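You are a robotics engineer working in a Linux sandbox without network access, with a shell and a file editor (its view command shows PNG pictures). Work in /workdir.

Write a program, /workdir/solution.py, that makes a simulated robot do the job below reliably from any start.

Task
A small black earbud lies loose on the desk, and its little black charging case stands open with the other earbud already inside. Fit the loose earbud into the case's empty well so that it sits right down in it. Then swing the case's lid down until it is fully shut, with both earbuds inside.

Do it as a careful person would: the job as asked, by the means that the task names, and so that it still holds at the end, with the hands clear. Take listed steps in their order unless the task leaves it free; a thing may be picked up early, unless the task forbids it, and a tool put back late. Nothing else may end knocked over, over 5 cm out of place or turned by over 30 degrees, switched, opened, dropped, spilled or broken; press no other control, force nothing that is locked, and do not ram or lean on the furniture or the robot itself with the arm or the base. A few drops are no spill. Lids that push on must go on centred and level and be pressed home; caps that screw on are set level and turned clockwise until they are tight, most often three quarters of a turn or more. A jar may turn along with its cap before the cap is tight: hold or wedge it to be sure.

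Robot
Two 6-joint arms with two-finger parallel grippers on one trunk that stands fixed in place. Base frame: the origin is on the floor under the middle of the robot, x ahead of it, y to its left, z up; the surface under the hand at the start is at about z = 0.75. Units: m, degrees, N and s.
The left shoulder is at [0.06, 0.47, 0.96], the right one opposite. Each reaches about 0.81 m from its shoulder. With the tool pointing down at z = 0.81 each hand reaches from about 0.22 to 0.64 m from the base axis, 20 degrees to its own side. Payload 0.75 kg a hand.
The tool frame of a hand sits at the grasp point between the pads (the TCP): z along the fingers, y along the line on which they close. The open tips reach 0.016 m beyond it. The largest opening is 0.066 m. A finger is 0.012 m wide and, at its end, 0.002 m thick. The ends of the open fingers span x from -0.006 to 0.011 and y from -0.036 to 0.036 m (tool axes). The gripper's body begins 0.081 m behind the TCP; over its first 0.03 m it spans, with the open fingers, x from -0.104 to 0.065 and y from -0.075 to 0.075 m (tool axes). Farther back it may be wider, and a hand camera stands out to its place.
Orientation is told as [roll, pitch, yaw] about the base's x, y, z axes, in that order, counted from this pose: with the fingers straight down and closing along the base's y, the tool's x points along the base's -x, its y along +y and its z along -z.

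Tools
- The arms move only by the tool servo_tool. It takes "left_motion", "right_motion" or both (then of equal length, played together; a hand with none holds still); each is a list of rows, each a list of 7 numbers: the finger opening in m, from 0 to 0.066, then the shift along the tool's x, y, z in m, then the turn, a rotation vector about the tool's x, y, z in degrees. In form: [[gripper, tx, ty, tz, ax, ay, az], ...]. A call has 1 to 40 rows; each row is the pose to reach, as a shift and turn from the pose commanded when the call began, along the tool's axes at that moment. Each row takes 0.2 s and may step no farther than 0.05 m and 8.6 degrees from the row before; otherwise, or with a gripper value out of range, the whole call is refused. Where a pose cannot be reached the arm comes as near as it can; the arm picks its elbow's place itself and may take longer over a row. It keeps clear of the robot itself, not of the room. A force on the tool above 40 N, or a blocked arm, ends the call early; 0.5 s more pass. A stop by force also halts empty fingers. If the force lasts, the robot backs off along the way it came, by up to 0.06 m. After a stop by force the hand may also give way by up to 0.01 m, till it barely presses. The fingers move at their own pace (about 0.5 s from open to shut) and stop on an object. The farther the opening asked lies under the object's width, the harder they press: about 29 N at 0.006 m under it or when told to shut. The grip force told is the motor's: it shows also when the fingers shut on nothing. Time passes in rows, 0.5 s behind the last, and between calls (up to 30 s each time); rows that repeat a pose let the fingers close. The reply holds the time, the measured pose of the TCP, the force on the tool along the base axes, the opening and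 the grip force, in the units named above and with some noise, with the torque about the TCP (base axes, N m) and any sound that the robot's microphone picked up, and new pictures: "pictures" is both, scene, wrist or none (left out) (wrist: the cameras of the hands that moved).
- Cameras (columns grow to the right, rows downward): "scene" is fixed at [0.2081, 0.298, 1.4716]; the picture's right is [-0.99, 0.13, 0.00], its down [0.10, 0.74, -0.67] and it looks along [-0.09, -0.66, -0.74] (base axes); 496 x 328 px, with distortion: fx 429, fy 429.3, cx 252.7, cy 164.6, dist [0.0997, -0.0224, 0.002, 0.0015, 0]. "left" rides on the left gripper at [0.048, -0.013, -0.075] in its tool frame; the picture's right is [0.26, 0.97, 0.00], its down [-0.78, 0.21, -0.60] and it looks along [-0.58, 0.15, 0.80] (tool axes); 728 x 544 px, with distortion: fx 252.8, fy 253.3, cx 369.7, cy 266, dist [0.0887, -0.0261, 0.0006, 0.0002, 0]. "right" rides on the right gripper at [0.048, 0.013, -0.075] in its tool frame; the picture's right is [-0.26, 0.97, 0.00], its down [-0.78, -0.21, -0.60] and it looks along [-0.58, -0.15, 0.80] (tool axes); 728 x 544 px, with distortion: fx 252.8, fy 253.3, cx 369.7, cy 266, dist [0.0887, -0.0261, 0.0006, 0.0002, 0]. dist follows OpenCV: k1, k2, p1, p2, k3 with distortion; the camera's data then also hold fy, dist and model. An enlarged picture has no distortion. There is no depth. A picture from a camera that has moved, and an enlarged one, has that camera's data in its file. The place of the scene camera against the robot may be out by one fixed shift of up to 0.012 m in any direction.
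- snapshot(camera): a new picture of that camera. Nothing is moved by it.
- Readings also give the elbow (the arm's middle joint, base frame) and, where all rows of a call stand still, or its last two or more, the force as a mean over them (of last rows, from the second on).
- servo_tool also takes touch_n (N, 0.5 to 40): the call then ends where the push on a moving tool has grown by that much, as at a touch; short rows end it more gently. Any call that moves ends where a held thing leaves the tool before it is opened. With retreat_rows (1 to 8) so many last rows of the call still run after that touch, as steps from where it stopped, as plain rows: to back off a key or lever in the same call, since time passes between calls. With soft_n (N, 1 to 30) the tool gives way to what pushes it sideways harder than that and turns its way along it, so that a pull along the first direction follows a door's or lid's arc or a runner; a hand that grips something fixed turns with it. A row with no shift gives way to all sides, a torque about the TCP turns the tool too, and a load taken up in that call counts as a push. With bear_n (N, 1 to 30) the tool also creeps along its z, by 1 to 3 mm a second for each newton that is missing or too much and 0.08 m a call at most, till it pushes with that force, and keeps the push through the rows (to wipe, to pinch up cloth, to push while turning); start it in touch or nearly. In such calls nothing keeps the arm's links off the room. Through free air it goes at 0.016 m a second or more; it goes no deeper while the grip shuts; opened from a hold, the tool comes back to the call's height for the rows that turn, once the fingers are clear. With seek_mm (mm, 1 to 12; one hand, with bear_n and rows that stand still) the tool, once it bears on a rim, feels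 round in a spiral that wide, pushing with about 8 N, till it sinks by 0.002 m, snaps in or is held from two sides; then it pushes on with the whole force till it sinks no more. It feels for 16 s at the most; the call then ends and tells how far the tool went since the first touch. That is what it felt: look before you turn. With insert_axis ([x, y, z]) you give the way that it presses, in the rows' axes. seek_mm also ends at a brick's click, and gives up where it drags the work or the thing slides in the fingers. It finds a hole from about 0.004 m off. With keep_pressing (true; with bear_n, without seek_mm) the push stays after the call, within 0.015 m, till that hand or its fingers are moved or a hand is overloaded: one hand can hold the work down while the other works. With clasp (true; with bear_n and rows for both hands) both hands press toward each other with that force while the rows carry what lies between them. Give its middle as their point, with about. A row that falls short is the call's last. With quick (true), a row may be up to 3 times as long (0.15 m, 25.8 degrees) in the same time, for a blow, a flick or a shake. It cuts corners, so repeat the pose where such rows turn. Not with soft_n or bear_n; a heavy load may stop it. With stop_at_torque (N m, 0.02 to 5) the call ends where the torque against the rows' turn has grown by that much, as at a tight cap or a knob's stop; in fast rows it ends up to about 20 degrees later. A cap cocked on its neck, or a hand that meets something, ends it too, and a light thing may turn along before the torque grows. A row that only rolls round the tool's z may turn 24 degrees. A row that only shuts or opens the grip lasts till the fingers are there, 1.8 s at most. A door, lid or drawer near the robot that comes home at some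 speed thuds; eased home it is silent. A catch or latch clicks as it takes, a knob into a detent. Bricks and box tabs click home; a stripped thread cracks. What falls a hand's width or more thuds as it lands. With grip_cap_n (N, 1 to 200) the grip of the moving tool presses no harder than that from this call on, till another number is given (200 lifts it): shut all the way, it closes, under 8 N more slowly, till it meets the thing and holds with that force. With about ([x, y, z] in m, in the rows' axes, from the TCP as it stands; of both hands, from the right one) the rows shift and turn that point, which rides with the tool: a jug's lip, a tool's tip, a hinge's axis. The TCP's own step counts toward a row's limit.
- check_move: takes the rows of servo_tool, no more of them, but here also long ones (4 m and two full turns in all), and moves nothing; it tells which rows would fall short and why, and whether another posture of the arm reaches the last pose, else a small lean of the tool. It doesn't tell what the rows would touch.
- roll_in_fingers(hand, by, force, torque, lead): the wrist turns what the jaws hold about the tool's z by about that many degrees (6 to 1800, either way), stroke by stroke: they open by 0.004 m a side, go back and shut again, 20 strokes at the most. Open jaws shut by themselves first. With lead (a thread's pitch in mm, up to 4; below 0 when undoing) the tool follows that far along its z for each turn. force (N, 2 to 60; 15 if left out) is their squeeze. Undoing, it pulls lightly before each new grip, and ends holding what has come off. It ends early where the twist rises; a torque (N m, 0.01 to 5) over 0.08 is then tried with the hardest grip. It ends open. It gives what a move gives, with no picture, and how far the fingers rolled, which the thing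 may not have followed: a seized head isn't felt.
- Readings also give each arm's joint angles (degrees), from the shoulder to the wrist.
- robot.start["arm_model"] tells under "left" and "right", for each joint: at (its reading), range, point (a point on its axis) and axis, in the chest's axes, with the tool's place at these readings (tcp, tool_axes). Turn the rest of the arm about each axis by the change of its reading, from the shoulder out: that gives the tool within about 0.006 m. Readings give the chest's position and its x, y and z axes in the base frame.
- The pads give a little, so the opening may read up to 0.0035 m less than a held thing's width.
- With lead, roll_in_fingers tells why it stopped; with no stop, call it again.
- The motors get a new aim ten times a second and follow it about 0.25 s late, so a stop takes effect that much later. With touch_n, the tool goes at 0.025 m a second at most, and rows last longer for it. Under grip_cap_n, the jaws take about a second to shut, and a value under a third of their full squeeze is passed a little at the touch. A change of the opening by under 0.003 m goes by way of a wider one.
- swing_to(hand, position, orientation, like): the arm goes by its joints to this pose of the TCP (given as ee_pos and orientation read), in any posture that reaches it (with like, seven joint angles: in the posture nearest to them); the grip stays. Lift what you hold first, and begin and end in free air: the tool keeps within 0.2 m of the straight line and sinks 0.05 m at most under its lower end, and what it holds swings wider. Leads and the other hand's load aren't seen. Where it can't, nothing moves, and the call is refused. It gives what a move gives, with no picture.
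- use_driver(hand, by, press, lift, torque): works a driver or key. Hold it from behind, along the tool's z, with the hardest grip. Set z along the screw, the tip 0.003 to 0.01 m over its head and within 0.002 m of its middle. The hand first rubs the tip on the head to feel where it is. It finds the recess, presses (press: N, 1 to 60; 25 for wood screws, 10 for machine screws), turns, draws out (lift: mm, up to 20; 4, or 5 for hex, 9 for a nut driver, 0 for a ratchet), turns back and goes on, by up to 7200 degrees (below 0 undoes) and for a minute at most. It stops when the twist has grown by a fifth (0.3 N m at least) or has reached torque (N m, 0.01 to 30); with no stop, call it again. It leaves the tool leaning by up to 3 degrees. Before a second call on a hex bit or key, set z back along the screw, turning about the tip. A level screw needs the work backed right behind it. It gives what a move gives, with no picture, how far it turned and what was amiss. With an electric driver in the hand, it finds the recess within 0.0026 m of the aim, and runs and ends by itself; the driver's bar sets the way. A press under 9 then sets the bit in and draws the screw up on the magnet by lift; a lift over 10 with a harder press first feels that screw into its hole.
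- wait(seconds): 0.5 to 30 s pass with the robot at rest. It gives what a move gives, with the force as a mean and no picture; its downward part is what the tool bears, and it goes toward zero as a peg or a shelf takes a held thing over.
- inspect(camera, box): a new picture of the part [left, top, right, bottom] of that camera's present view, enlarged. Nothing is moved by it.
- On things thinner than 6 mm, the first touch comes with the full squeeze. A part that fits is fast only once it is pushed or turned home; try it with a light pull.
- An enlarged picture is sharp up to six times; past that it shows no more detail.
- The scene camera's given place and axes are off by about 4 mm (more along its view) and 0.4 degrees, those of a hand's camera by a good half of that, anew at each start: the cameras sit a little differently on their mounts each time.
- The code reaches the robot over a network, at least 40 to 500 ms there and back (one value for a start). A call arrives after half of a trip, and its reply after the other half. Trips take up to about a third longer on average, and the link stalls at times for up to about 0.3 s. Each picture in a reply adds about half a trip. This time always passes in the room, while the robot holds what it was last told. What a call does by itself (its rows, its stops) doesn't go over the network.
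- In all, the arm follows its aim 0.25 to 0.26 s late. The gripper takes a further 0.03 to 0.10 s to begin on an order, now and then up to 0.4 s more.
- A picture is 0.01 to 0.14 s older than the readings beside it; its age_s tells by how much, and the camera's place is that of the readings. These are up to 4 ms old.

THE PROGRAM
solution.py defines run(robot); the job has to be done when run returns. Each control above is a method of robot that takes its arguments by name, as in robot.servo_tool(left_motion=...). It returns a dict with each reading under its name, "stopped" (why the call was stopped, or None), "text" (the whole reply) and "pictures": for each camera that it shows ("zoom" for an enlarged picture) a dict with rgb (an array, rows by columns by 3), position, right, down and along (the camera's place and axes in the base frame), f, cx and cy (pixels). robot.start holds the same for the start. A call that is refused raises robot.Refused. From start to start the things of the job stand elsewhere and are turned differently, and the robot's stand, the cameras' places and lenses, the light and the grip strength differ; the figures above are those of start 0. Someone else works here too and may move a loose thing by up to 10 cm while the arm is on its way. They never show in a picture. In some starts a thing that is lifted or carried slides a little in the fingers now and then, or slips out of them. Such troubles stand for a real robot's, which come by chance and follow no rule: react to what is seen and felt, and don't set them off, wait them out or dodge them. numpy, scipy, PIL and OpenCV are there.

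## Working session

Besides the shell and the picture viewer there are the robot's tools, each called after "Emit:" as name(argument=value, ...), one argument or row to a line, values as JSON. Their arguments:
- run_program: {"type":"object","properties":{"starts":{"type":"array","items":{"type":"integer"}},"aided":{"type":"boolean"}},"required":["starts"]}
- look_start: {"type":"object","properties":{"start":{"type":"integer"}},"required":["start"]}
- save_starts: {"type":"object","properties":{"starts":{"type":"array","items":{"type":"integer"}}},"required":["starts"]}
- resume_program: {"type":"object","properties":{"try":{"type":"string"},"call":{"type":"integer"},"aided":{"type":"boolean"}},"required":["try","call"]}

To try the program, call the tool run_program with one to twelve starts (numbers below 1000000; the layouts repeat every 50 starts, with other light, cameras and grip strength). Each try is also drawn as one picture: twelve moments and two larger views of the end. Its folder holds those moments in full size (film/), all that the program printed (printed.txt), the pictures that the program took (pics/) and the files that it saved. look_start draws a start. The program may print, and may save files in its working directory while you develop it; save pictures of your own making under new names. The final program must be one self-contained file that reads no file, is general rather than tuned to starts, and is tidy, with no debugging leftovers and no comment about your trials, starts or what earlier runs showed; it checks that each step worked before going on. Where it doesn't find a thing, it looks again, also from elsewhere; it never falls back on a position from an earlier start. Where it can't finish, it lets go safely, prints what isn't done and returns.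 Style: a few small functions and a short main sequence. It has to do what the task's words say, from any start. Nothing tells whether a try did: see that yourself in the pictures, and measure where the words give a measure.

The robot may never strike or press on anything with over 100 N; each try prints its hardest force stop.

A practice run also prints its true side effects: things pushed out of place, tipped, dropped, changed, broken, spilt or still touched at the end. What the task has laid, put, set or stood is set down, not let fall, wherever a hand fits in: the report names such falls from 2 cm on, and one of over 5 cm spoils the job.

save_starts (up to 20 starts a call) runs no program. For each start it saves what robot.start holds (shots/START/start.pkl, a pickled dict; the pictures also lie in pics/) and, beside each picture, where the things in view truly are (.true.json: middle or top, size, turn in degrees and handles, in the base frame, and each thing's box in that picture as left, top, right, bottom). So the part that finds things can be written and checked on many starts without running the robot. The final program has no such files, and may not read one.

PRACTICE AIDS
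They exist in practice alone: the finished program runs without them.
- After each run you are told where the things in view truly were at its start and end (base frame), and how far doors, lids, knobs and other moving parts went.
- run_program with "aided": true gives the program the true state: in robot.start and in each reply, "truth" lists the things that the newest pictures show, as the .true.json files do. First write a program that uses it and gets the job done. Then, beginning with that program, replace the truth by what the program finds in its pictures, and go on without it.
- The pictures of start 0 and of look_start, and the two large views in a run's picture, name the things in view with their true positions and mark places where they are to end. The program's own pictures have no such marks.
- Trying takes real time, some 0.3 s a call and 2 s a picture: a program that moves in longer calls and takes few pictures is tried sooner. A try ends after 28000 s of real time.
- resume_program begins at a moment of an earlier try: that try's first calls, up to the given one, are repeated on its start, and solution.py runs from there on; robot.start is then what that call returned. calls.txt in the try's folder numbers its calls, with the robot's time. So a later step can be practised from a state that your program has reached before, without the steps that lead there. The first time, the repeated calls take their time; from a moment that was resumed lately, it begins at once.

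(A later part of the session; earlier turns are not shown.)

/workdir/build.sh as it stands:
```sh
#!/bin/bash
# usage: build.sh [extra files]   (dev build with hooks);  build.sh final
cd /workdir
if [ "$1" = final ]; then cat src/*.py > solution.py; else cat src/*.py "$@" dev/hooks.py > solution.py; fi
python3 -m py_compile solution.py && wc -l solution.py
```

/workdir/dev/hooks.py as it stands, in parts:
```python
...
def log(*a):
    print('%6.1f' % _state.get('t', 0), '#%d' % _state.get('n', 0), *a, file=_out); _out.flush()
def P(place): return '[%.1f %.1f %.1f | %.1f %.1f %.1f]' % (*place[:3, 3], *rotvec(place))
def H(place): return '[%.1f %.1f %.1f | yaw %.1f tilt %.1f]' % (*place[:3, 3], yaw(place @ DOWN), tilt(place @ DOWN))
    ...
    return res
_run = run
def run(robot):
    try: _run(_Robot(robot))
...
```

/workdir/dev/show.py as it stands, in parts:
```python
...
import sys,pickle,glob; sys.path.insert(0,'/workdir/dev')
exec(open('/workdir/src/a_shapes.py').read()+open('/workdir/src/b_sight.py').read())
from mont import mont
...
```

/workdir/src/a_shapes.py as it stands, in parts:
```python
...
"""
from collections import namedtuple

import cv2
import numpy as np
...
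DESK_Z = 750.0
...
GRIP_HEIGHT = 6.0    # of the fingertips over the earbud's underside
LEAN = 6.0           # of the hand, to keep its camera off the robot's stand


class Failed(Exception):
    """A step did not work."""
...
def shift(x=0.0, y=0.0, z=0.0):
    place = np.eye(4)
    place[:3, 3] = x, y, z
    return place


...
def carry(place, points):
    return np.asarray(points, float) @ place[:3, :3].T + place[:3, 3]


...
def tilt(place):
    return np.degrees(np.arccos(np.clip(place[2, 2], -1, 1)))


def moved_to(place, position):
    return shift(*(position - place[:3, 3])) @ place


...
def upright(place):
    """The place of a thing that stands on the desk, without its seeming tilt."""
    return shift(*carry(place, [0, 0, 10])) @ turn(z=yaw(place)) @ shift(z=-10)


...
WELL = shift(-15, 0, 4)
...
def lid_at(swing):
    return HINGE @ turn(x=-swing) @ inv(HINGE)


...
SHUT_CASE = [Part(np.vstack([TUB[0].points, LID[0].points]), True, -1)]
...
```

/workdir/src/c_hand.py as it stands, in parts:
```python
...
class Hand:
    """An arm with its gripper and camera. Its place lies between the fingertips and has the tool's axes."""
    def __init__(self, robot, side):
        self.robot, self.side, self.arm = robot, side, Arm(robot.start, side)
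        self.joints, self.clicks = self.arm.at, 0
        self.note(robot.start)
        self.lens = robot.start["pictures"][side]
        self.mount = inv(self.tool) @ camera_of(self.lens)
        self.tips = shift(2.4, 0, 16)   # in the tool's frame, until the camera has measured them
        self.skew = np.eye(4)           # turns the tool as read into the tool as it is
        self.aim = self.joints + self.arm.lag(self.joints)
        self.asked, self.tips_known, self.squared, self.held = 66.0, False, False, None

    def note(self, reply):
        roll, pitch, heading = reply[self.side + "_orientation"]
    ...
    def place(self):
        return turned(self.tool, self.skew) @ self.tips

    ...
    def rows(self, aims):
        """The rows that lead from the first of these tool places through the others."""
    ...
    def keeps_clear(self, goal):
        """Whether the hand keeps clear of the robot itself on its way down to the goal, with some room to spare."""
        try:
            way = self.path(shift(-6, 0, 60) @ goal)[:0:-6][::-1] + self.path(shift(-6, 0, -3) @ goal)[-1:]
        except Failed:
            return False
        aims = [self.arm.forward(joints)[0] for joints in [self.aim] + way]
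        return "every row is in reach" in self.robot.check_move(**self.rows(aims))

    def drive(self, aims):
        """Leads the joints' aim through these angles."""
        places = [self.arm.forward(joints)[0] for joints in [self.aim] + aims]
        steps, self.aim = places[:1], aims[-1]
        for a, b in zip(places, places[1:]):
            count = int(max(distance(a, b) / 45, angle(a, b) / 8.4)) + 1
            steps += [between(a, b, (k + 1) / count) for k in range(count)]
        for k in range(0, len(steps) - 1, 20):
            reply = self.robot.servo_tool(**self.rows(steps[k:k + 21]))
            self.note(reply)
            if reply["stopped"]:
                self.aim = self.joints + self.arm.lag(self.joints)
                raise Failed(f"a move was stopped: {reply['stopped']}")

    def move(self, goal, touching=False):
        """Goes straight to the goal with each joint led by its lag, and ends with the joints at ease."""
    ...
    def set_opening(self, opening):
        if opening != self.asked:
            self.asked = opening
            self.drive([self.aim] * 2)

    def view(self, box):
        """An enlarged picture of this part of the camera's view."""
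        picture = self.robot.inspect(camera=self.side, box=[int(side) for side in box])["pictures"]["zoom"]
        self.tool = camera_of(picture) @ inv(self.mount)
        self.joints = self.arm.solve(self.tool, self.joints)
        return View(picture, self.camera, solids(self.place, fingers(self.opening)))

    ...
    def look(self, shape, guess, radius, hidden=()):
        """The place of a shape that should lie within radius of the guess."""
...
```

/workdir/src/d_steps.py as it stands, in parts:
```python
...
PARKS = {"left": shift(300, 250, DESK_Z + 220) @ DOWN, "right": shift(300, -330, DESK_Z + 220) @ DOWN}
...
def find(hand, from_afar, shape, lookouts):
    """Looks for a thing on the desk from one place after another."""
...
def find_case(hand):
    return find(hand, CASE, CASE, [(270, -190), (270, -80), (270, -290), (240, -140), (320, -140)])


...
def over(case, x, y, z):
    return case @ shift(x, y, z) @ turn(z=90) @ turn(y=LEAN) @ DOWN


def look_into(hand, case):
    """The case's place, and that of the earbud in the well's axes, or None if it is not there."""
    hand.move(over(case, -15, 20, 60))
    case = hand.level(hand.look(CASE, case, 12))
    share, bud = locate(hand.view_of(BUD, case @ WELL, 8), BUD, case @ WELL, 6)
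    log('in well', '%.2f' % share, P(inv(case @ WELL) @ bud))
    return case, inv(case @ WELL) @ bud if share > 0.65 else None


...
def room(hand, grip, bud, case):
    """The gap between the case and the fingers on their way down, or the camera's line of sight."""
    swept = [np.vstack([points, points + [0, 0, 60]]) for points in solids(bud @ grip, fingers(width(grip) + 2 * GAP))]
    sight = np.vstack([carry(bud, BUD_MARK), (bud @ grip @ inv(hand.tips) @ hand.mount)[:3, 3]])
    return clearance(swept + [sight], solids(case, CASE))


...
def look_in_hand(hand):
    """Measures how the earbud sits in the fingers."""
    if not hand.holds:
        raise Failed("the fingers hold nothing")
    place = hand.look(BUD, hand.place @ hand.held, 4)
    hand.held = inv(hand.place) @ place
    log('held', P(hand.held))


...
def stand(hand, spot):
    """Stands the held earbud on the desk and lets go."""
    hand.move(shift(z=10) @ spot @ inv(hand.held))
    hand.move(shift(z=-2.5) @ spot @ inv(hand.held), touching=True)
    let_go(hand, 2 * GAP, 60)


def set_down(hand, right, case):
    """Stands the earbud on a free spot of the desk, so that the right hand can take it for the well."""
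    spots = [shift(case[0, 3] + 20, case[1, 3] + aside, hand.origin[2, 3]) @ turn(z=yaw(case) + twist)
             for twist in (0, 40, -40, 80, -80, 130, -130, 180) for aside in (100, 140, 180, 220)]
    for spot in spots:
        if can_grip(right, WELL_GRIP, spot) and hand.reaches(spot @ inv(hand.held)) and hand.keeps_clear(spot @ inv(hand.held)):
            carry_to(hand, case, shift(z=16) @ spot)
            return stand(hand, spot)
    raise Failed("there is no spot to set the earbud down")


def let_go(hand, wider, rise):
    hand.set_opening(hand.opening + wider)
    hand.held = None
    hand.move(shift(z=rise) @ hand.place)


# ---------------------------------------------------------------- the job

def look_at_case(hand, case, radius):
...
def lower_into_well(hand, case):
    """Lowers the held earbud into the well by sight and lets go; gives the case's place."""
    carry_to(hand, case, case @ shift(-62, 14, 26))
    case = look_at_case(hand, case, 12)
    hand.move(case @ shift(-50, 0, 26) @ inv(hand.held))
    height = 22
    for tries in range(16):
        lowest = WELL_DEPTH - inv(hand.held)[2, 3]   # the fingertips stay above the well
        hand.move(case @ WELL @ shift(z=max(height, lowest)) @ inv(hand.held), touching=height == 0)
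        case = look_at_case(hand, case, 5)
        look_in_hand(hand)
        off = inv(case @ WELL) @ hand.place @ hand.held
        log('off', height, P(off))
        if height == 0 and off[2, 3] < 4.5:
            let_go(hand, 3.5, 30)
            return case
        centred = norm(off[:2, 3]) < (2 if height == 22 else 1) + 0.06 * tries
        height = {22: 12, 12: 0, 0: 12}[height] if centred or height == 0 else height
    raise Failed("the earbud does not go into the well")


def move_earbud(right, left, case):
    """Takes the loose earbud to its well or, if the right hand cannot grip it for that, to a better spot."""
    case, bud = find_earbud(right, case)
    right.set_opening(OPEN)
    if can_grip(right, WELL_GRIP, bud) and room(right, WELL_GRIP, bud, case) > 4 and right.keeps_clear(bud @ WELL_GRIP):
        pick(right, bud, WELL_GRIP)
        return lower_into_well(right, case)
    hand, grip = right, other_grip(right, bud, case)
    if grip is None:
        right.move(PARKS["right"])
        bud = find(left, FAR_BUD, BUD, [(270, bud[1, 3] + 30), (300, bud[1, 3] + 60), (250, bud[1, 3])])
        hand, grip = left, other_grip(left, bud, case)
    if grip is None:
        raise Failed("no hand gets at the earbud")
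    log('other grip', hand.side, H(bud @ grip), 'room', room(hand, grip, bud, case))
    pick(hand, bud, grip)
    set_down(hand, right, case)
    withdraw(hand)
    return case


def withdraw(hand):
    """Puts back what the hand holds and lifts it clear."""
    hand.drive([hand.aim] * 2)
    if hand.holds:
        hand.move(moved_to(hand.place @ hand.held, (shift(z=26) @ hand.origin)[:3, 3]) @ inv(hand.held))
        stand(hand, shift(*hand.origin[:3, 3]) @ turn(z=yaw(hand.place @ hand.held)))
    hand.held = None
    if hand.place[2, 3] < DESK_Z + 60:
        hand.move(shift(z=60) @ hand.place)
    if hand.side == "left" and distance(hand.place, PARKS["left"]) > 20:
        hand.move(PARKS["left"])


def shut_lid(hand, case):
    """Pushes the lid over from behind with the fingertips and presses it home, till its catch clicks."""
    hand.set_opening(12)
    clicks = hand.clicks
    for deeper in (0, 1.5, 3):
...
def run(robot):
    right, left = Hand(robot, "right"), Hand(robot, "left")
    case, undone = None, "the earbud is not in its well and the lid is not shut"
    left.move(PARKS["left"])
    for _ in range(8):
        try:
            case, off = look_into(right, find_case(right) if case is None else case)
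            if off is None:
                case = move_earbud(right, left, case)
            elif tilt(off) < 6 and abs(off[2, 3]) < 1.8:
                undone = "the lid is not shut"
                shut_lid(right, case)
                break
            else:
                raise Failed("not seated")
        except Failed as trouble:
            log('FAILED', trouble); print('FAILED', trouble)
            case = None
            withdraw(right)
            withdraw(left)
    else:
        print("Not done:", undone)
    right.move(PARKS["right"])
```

```bash
cd /workdir && cp -r src dev/src_023 && python3 - <<'EOF'
import re
p='src/d_steps.py'; s=open(p).read()
s=s.replace("""    log('in well', '%.2f' % share, P(inv(case @ WELL) @ bud))
""","")
s=s.replace("""    log('held', P(hand.held))
""","")
s=s.replace("""        log('off', height, P(off))
""","")
s=s.replace("""    log('other grip', hand.side, H(bud @ grip), 'room', room(hand, grip, bud, case))
""","")
a=s.index("def withdraw(hand):"); 
s=s[:a]+'''def seat_earbud(right, left):
    """Moves the earbud until it is seen to sit right down in its well; gives the case's place."""
    case = find_case(right)
    for _ in range(5):
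        case, off = look_into(right, case)
        if off is None:
            case = move_earbud(right, left, case)
        elif tilt(off) < 6 and abs(off[2, 3]) < 1.8:
            return case
    raise Failed("the earbud does not sit right down in its well")


def shut_lid(hand, case):
    """Pushes the lid over from behind with the fingertips and presses it home, till its catch clicks."""
    hand.set_opening(12)
    clicks = hand.clicks
    for deeper in (0, 1.5, 3):
        hand.move(over(case, 0, 50, 62))
        hand.move(over(case, 0, 48, 42))
        for swing in (100, 88, 72, 54, 36, 18, -4):
            _, y, z = carry(lid_at(swing), [0, -10, 29.4 - deeper])
            hand.move(over(case, 0, y + 5, z), touching=swing < 20)
        hand.move(shift(z=35) @ hand.place)
        if hand.clicks > clicks:
            hand.move(over(case, 0, 10, 70))
            hand.look(SHUT_CASE, case, 10)
            return
    raise Failed("the lid's catch does not click")


def run(robot):
    right, left = Hand(robot, "right"), Hand(robot, "left")
    undone = "the earbud is not in its well and the lid is not shut"
    for _ in range(ATTEMPTS):
        try:
            withdraw(left)
            case = seat_earbud(right, left)
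            undone = "the lid is not shut"
            shut_lid(right, case)
            return
        except Failed as trouble:
            print("Trouble:", trouble)
        finally:
            withdraw(right)
    withdraw(left)
    print("Not done:", undone)
'''
s=s.replace('''# ---------------------------------------------------------------- the job
''','''def withdraw(hand):
    """Puts back what the hand holds and parks the hand."""
    with suppress(Failed):
        hand.drive([hand.aim] * 2)
        if hand.holds:
            bud = hand.place @ hand.held
            hand.move(shift(z=hand.origin[2, 3] + 26 - bud[2, 3]) @ hand.place)
            hand.move(moved_to(bud, carry(hand.origin, [0, 0, 26])) @ inv(hand.held))
            stand(hand, moved_to(upright(bud), hand.origin[:3, 3]))
    with suppress(Failed):
        if hand.place[2, 3] < DESK_Z + 60:
            let_go(hand, 3.5, 60)
        hand.move(PARKS[hand.side])


# ---------------------------------------------------------------- the job
''')
s=s.replace('''    set_down(hand, right, case)
    withdraw(hand)
    return case''','''    set_down(hand, right, case)
    if hand is left:
        withdraw(left)
    return case''')
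s=s.replace('''        right.move(PARKS["right"])
        bud = find(left''','''        withdraw(right)
        bud = find(left''')
open(p,'w').write(s)

p='src/a_shapes.py'; s=open(p).read()
s=s.replace("from collections import namedtuple\n","from collections import namedtuple\nfrom contextlib import suppress\n")
s=s.replace("LEAN = 6.0           # of the hand, to keep its camera off the robot's stand\n","LEAN = 6.0           # of the hand, to keep its camera off the robot's stand\nATTEMPTS = 7\n")
open(p,'w').write(s)

p='src/c_hand.py'; s=open(p).read()
s=s.replace('''        self.asked, self.tips_known, self.squared, self.held = 66.0, False, False, None

''','''        self.asked, self.tips_known, self.squared = 66.0, False, False
        self.held = self.origin = None  # the gripped earbud's place in the hand, and where it stood

    def call(self, control, **arguments):
        try:
            return getattr(self.robot, control)(**arguments)
        except self.robot.Refused as refusal:
            raise Failed(f"a call was refused: {refusal}") from refusal

''')
s=s.replace('self.robot.check_move(**self.rows(aims))','self.call("check_move", **self.rows(aims))["text"]')
s=s.replace('self.robot.servo_tool(**self.rows(steps[k:k + 21]))','self.call("servo_tool", **self.rows(steps[k:k + 21]))')
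s=s.replace('self.robot.inspect(camera=self.side,','self.call("inspect", camera=self.side,')
open(p,'w').write(s)
EOF
grep -n 'every row' src/c_hand.py dev/src_023/c_hand.py; grep -n "check" runs/023_start12/calls.txt | head -3; cat tools_list.py | head -20
```

```text
src/c_hand.py:120:        return "every row is in reach" in self.call("check_move", **self.rows(aims))["text"]
dev/src_023/c_hand.py:113:        return "every row is in reach" in self.robot.check_move(**self.rows(aims))
15:15 31.3 s check_move
54:54 102.7 s check_move
66:66 120.3 s check_move
import json,pickle,glob,os
import numpy as np
for i in sorted(int(x) for x in os.listdir('shots')):
    d={t['name']:t for t in json.load(open(f'shots/{i}/pics/000_scene.true.json'))['things']}
    s=pickle.load(open(f'shots/{i}/start.pkl','rb'))
    e=d.get('left earbud',{});w=d.get('left earbud well',{});l=d.get('earbud case lid',{})
    print(i,e.get('centre'),e.get('yaw'),e.get('tilt'),'|',w.get('top'),w.get('yaw'),'|',l.get('pivot'),l.get('axis'),l.get('now'),'|',s['left_ee_pos'],s['right_ee_pos'],s['pictures']['scene']['position'], [k for k in d if 'keyboard' not in k and 'earbud' not in k])
```

```bash
cd /workdir && cat runs/*/log.txt | grep -a ' check ' | sed 's/.* rows //; s/[0-9.-]\+/N/g' | cut -c1-260 | sort | uniq -c | sort -rn | head
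```

```text
     85 every row is in reach
     70 right hand would fall short: row N (row N: the arm would meet the robot's body; short by N m and N degrees; no clear posture reaches the last pose from here; it does with the tool turned by [N, N, N] degrees about the base axes)
     44 right hand would fall short: row N, N (row N: the arm would meet the robot's body; short by N m and N degrees; no clear posture reaches the last pose from here)
     41 right hand would fall short: row N, N (row N: the arm would meet the robot's body; short by N m and N degrees; no clear posture reaches the last pose from here; it does with the tool turned by [N, N, N] degrees about the base axes)
     29 right hand would fall short: row N (row N: the arm would meet the robot's body; short by N m and N degrees; no clear posture reaches the last pose from here)
     28 left hand would fall short: row N (row N: the arm would meet the other arm; short by N m and N degrees; no clear posture reaches the last pose from here)
     27 left hand would fall short: row N (row N: the arm would meet the robot's body; short by N m and N degrees; no clear posture reaches the last pose from here; it does with the tool turned by [N, N, N] degrees about the base axes)
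     19 left hand would fall short: row N, N (row N: joint N at its end (N is at the shoulder); short by N m and N degrees; no clear posture reaches the last pose from here)
     18 left hand would fall short: row N (row N: the arm would meet the robot's body; short by N m and N degrees; no clear posture reaches the last pose from here)
     15 right hand would fall short: row N, N, N (row N: the arm would meet the robot's body; short by N m and N degrees; no clear posture reaches the last pose from here)
```

```bash
cd /workdir && python3 - <<'EOF'
p='dev/hooks.py'; s=open(p).read()
s=s.replace("_run = run\n", '''_print = print
def print(*a, **k):
    _print(*a, **k)
    if 'file' not in k: log('FAILED', *a)
_look_into = look_into
def look_into(hand, case):
    c, off = _look_into(hand, case); log('in well', 'None' if off is None else '1 ' + P(off)); return c, off
_lih = look_in_hand
def look_in_hand(hand):
    _lih(hand); log('held', P(hand.held))
    if _state.get('case') is not None: log('off', P(inv(_state.pop('case') @ WELL) @ hand.place @ hand.held))
_lac = look_at_case
def look_at_case(hand, case, radius):
    c = _lac(hand, case, radius); _state['case'] = c if radius < 10 else None; return c
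_og = other_grip
def other_grip(hand, bud, case):
    g = _og(hand, bud, case); log('other grip', hand.side, g is not None and (H(bud @ g), 'room %.1f' % room(hand, g, bud, case))); return g
_run = run
''')
open(p,'w').write(s)
EOF
sed -i 's/self.asked = opening$/self.asked = min(opening, 66.0)/' src/c_hand.py && ./build.sh && python3 -m pyflakes solution.py 2>/dev/null | head; sed -n 1,60p runs/022_start59/printed.txt | head -5
```

```text
895 solution.py
```

Emit:
run_program(
  starts=[100,116,118,119,120,121,122,124,126,127,128,130],
  aided=true,
)

```text
start 100: the program ran to its end; ended at 117 s after 70 calls; force stops 0; side effects: none; picture: runs/024_start100/film.png
truly, at the start (base frame, m): left earbud middle [0.246, -0.07, 0.759], turned 6.0 degrees; left earbud well top [0.28, -0.135, 0.754], turned -88.0 degrees; earbud case lid middle [0.309, -0.15, 0.784], turned to 105.0 degrees (shut 0.0, open 105.0); left monitor power button middle [0.493, -0.266, 1.101], slid to -0.0 (shut 0.0, open 0.002); keyboard menu key middle [0.387, -0.038, 0.759], slid to -0.0 (shut 0.0, open 0.002); keyboard right alt key middle [0.389, -0.01, 0.759], slid to -0.0 (shut 0.0, open 0.002); keyboard right control key middle [0.386, -0.066, 0.759], slid to -0.0 (shut 0.0, open 0.002); keyboard slash key middle [0.407, -0.021, 0.759], slid to -0.0 (shut 0.0, open 0.002); keyboard left arrow key middle [0.384, -0.093, 0.759], slid to -0.0 (shut 0.0, open 0.002); keyboard dot key middle [0.408, -0.002, 0.759], slid to -0.0 (shut 0.0, open 0.002); keyboard right shift key middle [0.405, -0.055, 0.759], slid to -0.0 (shut 0.0, open 0.002); keyboard comma key middle [0.409, 0.016, 0.759], slid to -0.0 (shut 0.0, open 0.002); earbud case middle [0.28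, -0.15, 0.759], turned -90.0 degrees; keyboard down arrow key middle [0.383, -0.112, 0.759], slid to -0.0 (shut 0.0, open 0.002); keyboard m key middle [0.41, 0.035, 0.759], slid to -0.0 (shut 0.0, open 0.002); keyboard space key middle [0.393, 0.064, 0.759], slid to -0.0 (shut 0.0, open 0.002)
truly, at the end (base frame, m): left earbud middle [0.273, -0.132, 0.763], turned -89.0 degrees; left earbud well top [0.274, -0.131, 0.754], turned -87.0 degrees; earbud case lid middle [0.274, -0.146, 0.777], turned to -0.0 degrees (shut 0.0, open 105.0); left monitor power button middle [0.493, -0.266, 1.101], slid to -0.0 (shut 0.0, open 0.002); upper mouse button middle [0.474, -0.408, 0.813], slid to -0.0 (shut 0.0, open 0.001); cord sleeve middle [0.316, 0.349, 0.758], turned -87.0 degrees; keyboard control key middle [0.4, 0.184, 0.759], slid to -0.0 (shut 0.0, open 0.002); upright mouse middle [0.448, -0.395, 0.792], turned -102.0 degrees; keyboard function key middle [0.398, 0.158, 0.759], slid to -0.0 (shut 0.0, open 0.002); keyboard shift key middle [0.418, 0.176, 0.759], slid to -0.0 (shut 0.0, open 0.002); keyboard keypad enter key middle [0.387, -0.209, 0.759], slid to -0.0 (shut 0.0, open 0.002); keyboard alt key middle [0.397, 0.135, 0.759], slid to -0.0 (shut 0.0, open 0.002); mouse mat middle [0.446, -0.363, 0.751], turned -94.0 degrees; headphone lead middle [0.403, 0.353, 0.758]; keyboard caps lock key middle [0.437, 0.179, 0.759], slid to -0.0 (shut 0.0, open 0.002); keyboard z key middle [0.416, 0.146, 0.759], slid to -0.0 (shut 0.0, open 0.002)
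truly, parts that move: earbud case lid turns from 0 (shut) to 105 (open) degrees: 105 at the start, -0 to 105 on the way, -0 at the end; left monitor power button slides from 0 (shut) to 2 (open) mm: -0 at the start, -0 to -0 on the way, -0 at the end; keyboard menu key slides from 0 (shut) to 2 (open) mm: -0 at the start, -0 to -0 on the way, -0 at the end; keyboard right alt key slides from 0 (shut) to 2 (open) mm: -0 at the start, -0 to -0 on the way, -0 at the end; keyboard right control key slides from 0 (shut) to 2 (open) mm: -0 at the start, -0 to -0 on the way, -0 at the end; keyboard slash key slides from 0 (shut) to 2 (open) mm: -0 at the start, -0 to -0 on the way, -0 at the end; keyboard left arrow key slides from 0 (shut) to 2 (open) mm: -0 at the start, -0 to -0 on the way, -0 at the end; keyboard dot key slides from 0 (shut) to 2 (open) mm: -0 at the start, -0 to -0 on the way, -0 at the end

start 116: the program ran to its end; ended at 122 s after 70 calls; force stops 0; side effects: none; picture: runs/024_start116/film.png
truly, at the start (base frame, m): left earbud middle [0.228, 0.011, 0.759], turned -146.0 degrees; left earbud well top [0.28, -0.135, 0.754], turned -88.0 degrees; earbud case lid middle [0.309, -0.15, 0.784], turned to 105.0 degrees (shut 0.0, open 105.0); keyboard right alt key middle [0.389, -0.01, 0.759], slid to -0.0 (shut 0.0, open 0.002); keyboard space key middle [0.393, 0.064, 0.759], slid to -0.0 (shut 0.0, open 0.002); keyboard comma key middle [0.409, 0.016, 0.759], slid to -0.0 (shut 0.0, open 0.002); keyboard m key middle [0.41, 0.035, 0.759], slid to -0.0 (shut 0.0, open 0.002); keyboard dot key middle [0.408, -0.002, 0.759], slid to -0.0 (shut 0.0, open 0.002); keyboard n key middle [0.411, 0.053, 0.759], slid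 to -0.0 (shut 0.0, open 0.002); keyboard slash key middle [0.407, -0.021, 0.759], slid to -0.0 (shut 0.0, open 0.002); keyboard menu key middle [0.387, -0.038, 0.759], slid to -0.0 (shut 0.0, open 0.002); keyboard k key middle [0.428, 0.025, 0.759], slid to -0.0 (shut 0.0, open 0.002); keyboard b key middle [0.412, 0.072, 0.759], slid to -0.0 (shut 0.0, open 0.002); keyboard l key middle [0.427, 0.006, 0.759], slid to -0.0 (shut 0.0, open 0.002); keyboard j key middle [0.429, 0.043, 0.759], slid to -0.0 (shut 0.0, open 0.002); keyboard semicolon key middle [0.426, -0.012, 0.759], slid to -0.0 (shut 0.0, open 0.002)
truly, at the end (base frame, m): left earbud well top [0.279, -0.132, 0.754], turned -87.0 degrees; earbud case lid middle [0.279, -0.147, 0.777], turned to -0.0 degrees (shut 0.0, open 105.0); left monitor power button middle [0.493, -0.266, 1.101], slid to -0.0 (shut 0.0, open 0.002); cord sleeve middle [0.316, 0.349, 0.758], turned -87.0 degrees; upper mouse button middle [0.474, -0.408, 0.813], slid to -0.0 (shut 0.0, open 0.001); keyboard control key middle [0.4, 0.184, 0.759], slid to -0.0 (shut 0.0, open 0.002); upright mouse middle [0.448, -0.395, 0.792], turned -102.0 degrees; keyboard function key middle [0.398, 0.158, 0.759], slid to -0.0 (shut 0.0, open 0.002); keyboard shift key middle [0.418, 0.176, 0.759], slid to -0.0 (shut 0.0, open 0.002); keyboard keypad enter key middle [0.387, -0.209, 0.759], slid to -0.0 (shut 0.0, open 0.002); keyboard alt key middle [0.397, 0.135, 0.759], slid to -0.0 (shut 0.0, open 0.002); headphone lead middle [0.403, 0.353, 0.758]; keyboard caps lock key middle [0.437, 0.179, 0.759], slid to -0.0 (shut 0.0, open 0.002); keyboard z key middle [0.416, 0.146, 0.759], slid to -0.0 (shut 0.0, open 0.002); mouse mat middle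 [0.446, -0.363, 0.751], turned -94.0 degrees; keyboard keypad dot key middle [0.379, -0.19, 0.759], slid to -0.0 (shut 0.0, open 0.002)
truly, parts that move: earbud case lid turns from 0 (shut) to 105 (open) degrees: 105 at the start, -0 to 105 on the way, -0 at the end; keyboard right alt key slides from 0 (shut) to 2 (open) mm: -0 at the start, -0 to -0 on the way, -0 at the end; keyboard space key slides from 0 (shut) to 2 (open) mm: -0 at the start, -0 to -0 on the way, -0 at the end; keyboard comma key slides from 0 (shut) to 2 (open) mm: -0 at the start, -0 to -0 on the way, -0 at the end; keyboard m key slides from 0 (shut) to 2 (open) mm: -0 at the start, -0 to -0 on the way, -0 at the end; keyboard dot key slides from 0 (shut) to 2 (open) mm: -0 at the start, -0 to -0 on the way, -0 at the end; keyboard n key slides from 0 (shut) to 2 (open) mm: -0 at the start, -0 to -0 on the way, -0 at the end; keyboard slash key slides from 0 (shut) to 2 (open) mm: -0 at the start, -0 to -0 on the way, -0 at the end

start 118: the program ran to its end; ended at 139 s after 79 calls; force stops 0; side effects: none; picture: runs/024_start118/film.png
truly, at the start (base frame, m): left earbud middle [0.311, 0.027, 0.759], turned -85.0 degrees; left earbud well top [0.28, -0.135, 0.754], turned -88.0 degrees; earbud case lid middle [0.309, -0.15, 0.784], turned to 105.0 degrees (shut 0.0, open 105.0); left monitor power button middle [0.493, -0.266, 1.101], slid to -0.0 (shut 0.0, open 0.002); keyboard space key middle [0.393, 0.064, 0.759], slid to -0.0 (shut 0.0, open 0.002); keyboard m key middle [0.41, 0.035, 0.759], slid to -0.0 (shut 0.0, open 0.002); keyboard comma key middle [0.409, 0.016, 0.759], slid to -0.0 (shut 0.0, open 0.002); keyboard right alt key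 middle [0.389, -0.01, 0.759], slid to -0.0 (shut 0.0, open 0.002); keyboard n key middle [0.411, 0.053, 0.759], slid to -0.0 (shut 0.0, open 0.002); keyboard dot key middle [0.408, -0.002, 0.759], slid to -0.0 (shut 0.0, open 0.002); keyboard b key middle [0.412, 0.072, 0.759], slid to -0.0 (shut 0.0, open 0.002); keyboard k key middle [0.428, 0.025, 0.759], slid to -0.0 (shut 0.0, open 0.002); keyboard j key middle [0.429, 0.043, 0.759], slid to -0.0 (shut 0.0, open 0.002); keyboard slash key middle [0.407, -0.021, 0.759], slid to -0.0 (shut 0.0, open 0.002); keyboard l key middle [0.427, 0.006, 0.759], slid to -0.0 (shut 0.0, open 0.002); keyboard h key middle [0.43, 0.061, 0.759], slid to -0.0 (shut 0.0, open 0.002)
truly, at the end (base frame, m): left earbud middle [0.279, -0.135, 0.763], turned -89.0 degrees; left earbud well top [0.279, -0.134, 0.754], turned -87.0 degrees; earbud case lid middle [0.279, -0.149, 0.777], turned to -0.0 degrees (shut 0.0, open 105.0); left monitor power button middle [0.493, -0.266, 1.101], slid to -0.0 (shut 0.0, open 0.002); cord sleeve middle [0.316, 0.349, 0.758], turned -87.0 degrees; keyboard control key middle [0.4, 0.184, 0.759], slid to -0.0 (shut 0.0, open 0.002); upright mouse middle [0.448, -0.395, 0.792], turned -102.0 degrees; keyboard function key middle [0.398, 0.158, 0.759], slid to -0.0 (shut 0.0, open 0.002); keyboard keypad enter key middle [0.387, -0.209, 0.759], slid to -0.0 (shut 0.0, open 0.002); keyboard shift key middle [0.418, 0.176, 0.759], slid to -0.0 (shut 0.0, open 0.002); headphone lead middle [0.403, 0.353, 0.758]; keyboard keypad dot key middle [0.379, -0.19, 0.759], slid to -0.0 (shut 0.0, open 0.002); keyboard alt key middle [0.397, 0.135, 0.759], slid to -0.0 (shut 0.0, open 0.002); keyboard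 caps lock key middle [0.437, 0.179, 0.759], slid to -0.0 (shut 0.0, open 0.002); mouse mat middle [0.446, -0.363, 0.751], turned -94.0 degrees; keyboard z key middle [0.416, 0.146, 0.759], slid to -0.0 (shut 0.0, open 0.002)
truly, parts that move: earbud case lid turns from 0 (shut) to 105 (open) degrees: 105 at the start, -0 to 105 on the way, -0 at the end; left monitor power button slides from 0 (shut) to 2 (open) mm: -0 at the start, -0 to -0 on the way, -0 at the end; keyboard space key slides from 0 (shut) to 2 (open) mm: -0 at the start, -0 to -0 on the way, -0 at the end; keyboard m key slides from 0 (shut) to 2 (open) mm: -0 at the start, -0 to -0 on the way, -0 at the end; keyboard comma key slides from 0 (shut) to 2 (open) mm: -0 at the start, -0 to -0 on the way, -0 at the end; keyboard right alt key slides from 0 (shut) to 2 (open) mm: -0 at the start, -0 to -0 on the way, -0 at the end; keyboard n key slides from 0 (shut) to 2 (open) mm: -0 at the start, -0 to -0 on the way, -0 at the end; keyboard dot key slides from 0 (shut) to 2 (open) mm: -0 at the start, -0 to -0 on the way, -0 at the end

start 119: the program ran to its end; ended at 190 s after 93 calls; force stops 0; side effects: none; picture: runs/024_start119/film.png
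truly, at the start (base frame, m): left earbud middle [0.275, 0.063, 0.759], turned -73.0 degrees; left earbud well top [0.28, -0.135, 0.754], turned -88.0 degrees; earbud case lid middle [0.309, -0.15, 0.784], turned to 105.0 degrees (shut 0.0, open 105.0); left monitor power button middle [0.493, -0.266, 1.101], slid to -0.0 (shut 0.0, open 0.002); keyboard keypad enter key middle [0.387, -0.209, 0.759], slid to -0.0 (shut 0.0, open 0.002); keyboard keypad dot key middle [0.379, -0.19, 0.759], slid to -0.0 (shut 0.0, open 0.002); right earbud middle [0.28, -0.165, 0.763], turned -90.0 degrees; keyboard keypad three key middle [0.397, -0.191, 0.759], slid to -0.0 (shut 0.0, open 0.002); upper mouse button middle [0.474, -0.408, 0.813], slid to -0.0 (shut 0.0, open 0.001); keyboard keypad plus key middle [0.424, -0.211, 0.759], slid to -0.0 (shut 0.0, open 0.002); keyboard keypad zero key middle [0.38, -0.163, 0.759], slid to -0.0 (shut 0.0, open 0.002); keyboard keypad six key middle [0.416, -0.193, 0.759], slid to -0.0 (shut 0.0, open 0.002); earbud case middle [0.28, -0.15, 0.759], turned -90.0 degrees; keyboard keypad two key middle [0.398, -0.173, 0.759], slid to -0.0 (shut 0.0, open 0.002); upright mouse middle [0.448, -0.395, 0.792], turned -102.0 degrees; keyboard keypad five key middle [0.417, -0.174, 0.759], slid to -0.0 (shut 0.0, open 0.002)
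truly, at the end (base frame, m): left earbud middle [0.275, -0.135, 0.763], turned -89.0 degrees; left earbud well top [0.276, -0.133, 0.754], turned -87.0 degrees; earbud case lid middle [0.276, -0.148, 0.777], turned to -0.0 degrees (shut 0.0, open 105.0); cord sleeve middle [0.316, 0.349, 0.758], turned -87.0 degrees; keyboard control key middle [0.4, 0.184, 0.759], slid to -0.0 (shut 0.0, open 0.002); upper mouse button middle [0.474, -0.408, 0.813], slid to -0.0 (shut 0.0, open 0.001); keyboard function key middle [0.398, 0.158, 0.759], slid to -0.0 (shut 0.0, open 0.002); keyboard shift key middle [0.418, 0.176, 0.759], slid to -0.0 (shut 0.0, open 0.002); upright mouse middle [0.448, -0.395, 0.792], turned -102.0 degrees; keyboard alt key middle [0.397, 0.135, 0.759], slid to -0.0 (shut 0.0, open 0.002); headphone lead middle [0.403, 0.353, 0.758]; keyboard keypad enter key middle [0.387, -0.209, 0.759], slid to -0.0 (shut 0.0, open 0.002); keyboard caps lock key middle [0.437, 0.179, 0.759], slid to -0.0 (shut 0.0, open 0.002); keyboard z key middle [0.416, 0.146, 0.759], slid to -0.0 (shut 0.0, open 0.002); keyboard keypad dot key middle [0.379, -0.19, 0.759], slid to -0.0 (shut 0.0, open 0.002); mouse mat middle [0.446, -0.363, 0.751], turned -94.0 degrees
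truly, parts that move: earbud case lid turns from 0 (shut) to 105 (open) degrees: 105 at the start, -0 to 105 on the way, -0 at the end; left monitor power button slides from 0 (shut) to 2 (open) mm: -0 at the start, -0 to -0 on the way, -0 at the end; keyboard keypad enter key slides from 0 (shut) to 2 (open) mm: -0 at the start, -0 to -0 on the way, -0 at the end; keyboard keypad dot key slides from 0 (shut) to 2 (open) mm: -0 at the start, -0 to -0 on the way, -0 at the end; keyboard keypad three key slides from 0 (shut) to 2 (open) mm: -0 at the start, -0 to -0 on the way, -0 at the end; upper mouse button slides from 0 (shut) to 1 (open) mm: -0 at the start, -0 to -0 on the way, -0 at the end; keyboard keypad plus key slides from 0 (shut) to 2 (open) mm: -0 at the start, -0 to -0 on the way, -0 at the end; keyboard keypad zero key slides from 0 (shut) to 2 (open) mm: -0 at the start, -0 to -0 on the way, -0 at the end

start 120: the program ran to its end; ended at 134 s after 64 calls; force stops 0; side effects: none; picture: runs/024_start120/film.png
truly, at the start (base frame, m): left earbud middle [0.321, -0.113, 0.759], turned 45.0 degrees; left earbud well top [0.28, -0.185, 0.754], turned -88.0 degrees; earbud case lid middle [0.309, -0.2, 0.784], turned to 105.0 degrees (shut 0.0, open 105.0); keyboard space key middle [0.393, 0.014, 0.759], slid to -0.0 (shut 0.0, open 0.002); keyboard m key middle [0.41, -0.015, 0.759], slid to -0.0 (shut 0.0, open 0.002); keyboard n key middle [0.411, 0.003, 0.759], slid to -0.0 (shut 0.0, open 0.002); keyboard comma key middle [0.409, -0.034, 0.759], slid to -0.0 (shut 0.0, open 0.002); keyboard right alt key middle [0.389, -0.06, 0.759], slid to -0.0 (shut 0.0, open 0.002); keyboard b key middle [0.412, 0.022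, 0.759], slid to -0.0 (shut 0.0, open 0.002); keyboard dot key middle [0.408, -0.052, 0.759], slid to -0.0 (shut 0.0, open 0.002); keyboard j key middle [0.429, -0.007, 0.759], slid to -0.0 (shut 0.0, open 0.002); keyboard v key middle [0.413, 0.04, 0.759], slid to -0.0 (shut 0.0, open 0.002); keyboard k key middle [0.428, -0.025, 0.759], slid to -0.0 (shut 0.0, open 0.002); keyboard h key middle [0.43, 0.012, 0.759], slid to -0.0 (shut 0.0, open 0.002); keyboard l key middle [0.427, -0.044, 0.759], slid to -0.0 (shut 0.0, open 0.002); keyboard slash key middle [0.407, -0.071, 0.759], slid to -0.0 (shut 0.0, open 0.002)
truly, at the end (base frame, m): left earbud middle [0.279, -0.183, 0.763], turned -90.0 degrees; left earbud well top [0.279, -0.181, 0.754], turned -88.0 degrees; earbud case lid middle [0.279, -0.196, 0.777], turned to -0.0 degrees (shut 0.0, open 105.0); left monitor power button middle [0.493, -0.316, 1.101], slid to -0.0 (shut 0.0, open 0.002); cord sleeve middle [0.316, 0.299, 0.758], turned -87.0 degrees; headphone lead middle [0.403, 0.303, 0.758]; keyboard keypad enter key middle [0.387, -0.259, 0.759], slid to -0.0 (shut 0.0, open 0.002); keyboard keypad dot key middle [0.379, -0.24, 0.759], slid to -0.0 (shut 0.0, open 0.002); keyboard keypad three key middle [0.397, -0.241, 0.759], slid to -0.0 (shut 0.0, open 0.002); keyboard control key middle [0.4, 0.134, 0.759], slid to -0.0 (shut 0.0, open 0.002); keyboard keypad plus key middle [0.424, -0.261, 0.759], slid to -0.0 (shut 0.0, open 0.002); keyboard keypad zero key middle [0.38, -0.213, 0.759], slid to -0.0 (shut 0.0, open 0.002); keyboard keypad six key middle [0.416, -0.242, 0.759], slid to -0.0 (shut 0.0, open 0.002); earbud case middle [0.279, -0.196, 0.759], turned -90.0 degrees; keyboard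 keypad two key middle [0.398, -0.223, 0.759], slid to -0.0 (shut 0.0, open 0.002); keyboard keypad five key middle [0.417, -0.224, 0.759], slid to -0.0 (shut 0.0, open 0.002)
truly, parts that move: earbud case lid turns from 0 (shut) to 105 (open) degrees: 105 at the start, -0 to 105 on the way, -0 at the end; keyboard space key slides from 0 (shut) to 2 (open) mm: -0 at the start, -0 to -0 on the way, -0 at the end; keyboard m key slides from 0 (shut) to 2 (open) mm: -0 at the start, -0 to -0 on the way, -0 at the end; keyboard n key slides from 0 (shut) to 2 (open) mm: -0 at the start, -0 to -0 on the way, -0 at the end; keyboard comma key slides from 0 (shut) to 2 (open) mm: -0 at the start, -0 to -0 on the way, -0 at the end; keyboard right alt key slides from 0 (shut) to 2 (open) mm: -0 at the start, -0 to -0 on the way, -0 at the end; keyboard b key slides from 0 (shut) to 2 (open) mm: -0 at the start, -0 to -0 on the way, -0 at the end; keyboard dot key slides from 0 (shut) to 2 (open) mm: -0 at the start, -0 to -0 on the way, -0 at the end

start 121: the program ran to its end; ended at 125 s after 60 calls; force stops 0; side effects: none; picture: runs/024_start121/film.png
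truly, at the start (base frame, m): left earbud middle [0.26, -0.026, 0.759], turned -61.0 degrees; left earbud well top [0.23, -0.185, 0.754], turned -88.0 degrees; earbud case lid middle [0.259, -0.2, 0.784], turned to 105.0 degrees (shut 0.0, open 105.0); left monitor power button middle [0.443, -0.316, 1.101], slid to -0.0 (shut 0.0, open 0.002); left monitor middle [0.485, -0.077, 1.23], turned to -0.0 degrees (shut 0.0, open 14.0); keyboard space key middle [0.343, 0.014, 0.759], slid to -0.0 (shut 0.0, open 0.002); keyboard n key middle [0.361, 0.003, 0.759], slid to -0.0 (shut 0.0, open 0.002); keyboard m key middle [0.36, -0.015, 0.759], slid to -0.0 (shut 0.0, open 0.002); keyboard b key middle [0.362, 0.022, 0.759], slid to -0.0 (shut 0.0, open 0.002); keyboard comma key middle [0.359, -0.034, 0.759], slid to -0.0 (shut 0.0, open 0.002); keyboard v key middle [0.363, 0.04, 0.759], slid to -0.0 (shut 0.0, open 0.002); keyboard right alt key middle [0.339, -0.06, 0.759], slid to -0.0 (shut 0.0, open 0.002); keyboard keypad enter key middle [0.337, -0.259, 0.759], slid to -0.0 (shut 0.0, open 0.002); keyboard j key middle [0.379, -0.007, 0.759], slid to -0.0 (shut 0.0, open 0.002); keyboard h key middle [0.38, 0.011, 0.759], slid to -0.0 (shut 0.0, open 0.002); keyboard dot key middle [0.358, -0.052, 0.759], slid to -0.0 (shut 0.0, open 0.002)
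truly, at the end (base frame, m): left earbud middle [0.224, -0.184, 0.763], turned -90.0 degrees; left earbud well top [0.225, -0.183, 0.754], turned -89.0 degrees; earbud case lid middle [0.224, -0.198, 0.777], turned to -0.0 degrees (shut 0.0, open 105.0); cord sleeve middle [0.266, 0.299, 0.758], turned -87.0 degrees; headphone lead middle [0.353, 0.303, 0.758]; keyboard keypad enter key middle [0.337, -0.259, 0.759], slid to -0.0 (shut 0.0, open 0.002); keyboard keypad dot key middle [0.329, -0.24, 0.759], slid to -0.0 (shut 0.0, open 0.002); keyboard keypad plus key middle [0.374, -0.261, 0.759], slid to -0.0 (shut 0.0, open 0.002); keyboard keypad three key middle [0.347, -0.241, 0.759], slid to -0.0 (shut 0.0, open 0.002); keyboard keypad six key middle [0.366, -0.242, 0.759], slid to -0.0 (shut 0.0, open 0.002); upright mouse middle [0.398, -0.445, 0.792], turned -102.0 degrees; keyboard keypad two key middle [0.348, -0.223, 0.759], slid to -0.0 (shut 0.0, open 0.002); keyboard keypad minus key middle [0.402, -0.263, 0.759], slid to -0.0 (shut 0.0, open 0.002); keyboard keypad nine key middle [0.384, -0.244, 0.759], slid to -0.0 (shut 0.0, open 0.002); keyboard keypad zero key middle [0.33, -0.213, 0.759], slid to -0.0 (shut 0.0, open 0.002); keyboard keypad five key middle [0.367, -0.224, 0.759], slid to -0.0 (shut 0.0, open 0.002)
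truly, parts that move: earbud case lid turns from 0 (shut) to 105 (open) degrees: 105 at the start, -0 to 105 on the way, -0 at the end; left monitor power button slides from 0 (shut) to 2 (open) mm: -0 at the start, -0 to -0 on the way, -0 at the end; left monitor turns from 0 (shut) to 14 (open) degrees: -0 at the start, -0 to -0 on the way, -0 at the end; keyboard space key slides from 0 (shut) to 2 (open) mm: -0 at the start, -0 to -0 on the way, -0 at the end; keyboard n key slides from 0 (shut) to 2 (open) mm: -0 at the start, -0 to -0 on the way, -0 at the end; keyboard m key slides from 0 (shut) to 2 (open) mm: -0 at the start, -0 to -0 on the way, -0 at the end; keyboard b key slides from 0 (shut) to 2 (open) mm: -0 at the start, -0 to -0 on the way, -0 at the end; keyboard comma key slides from 0 (shut) to 2 (open) mm: -0 at the start, -0 to -0 on the way, -0 at the end

start 122: the program ran to its end; ended at 522 s after 207 calls; force stops 0; side effects: none; picture: runs/024_start122/film.png
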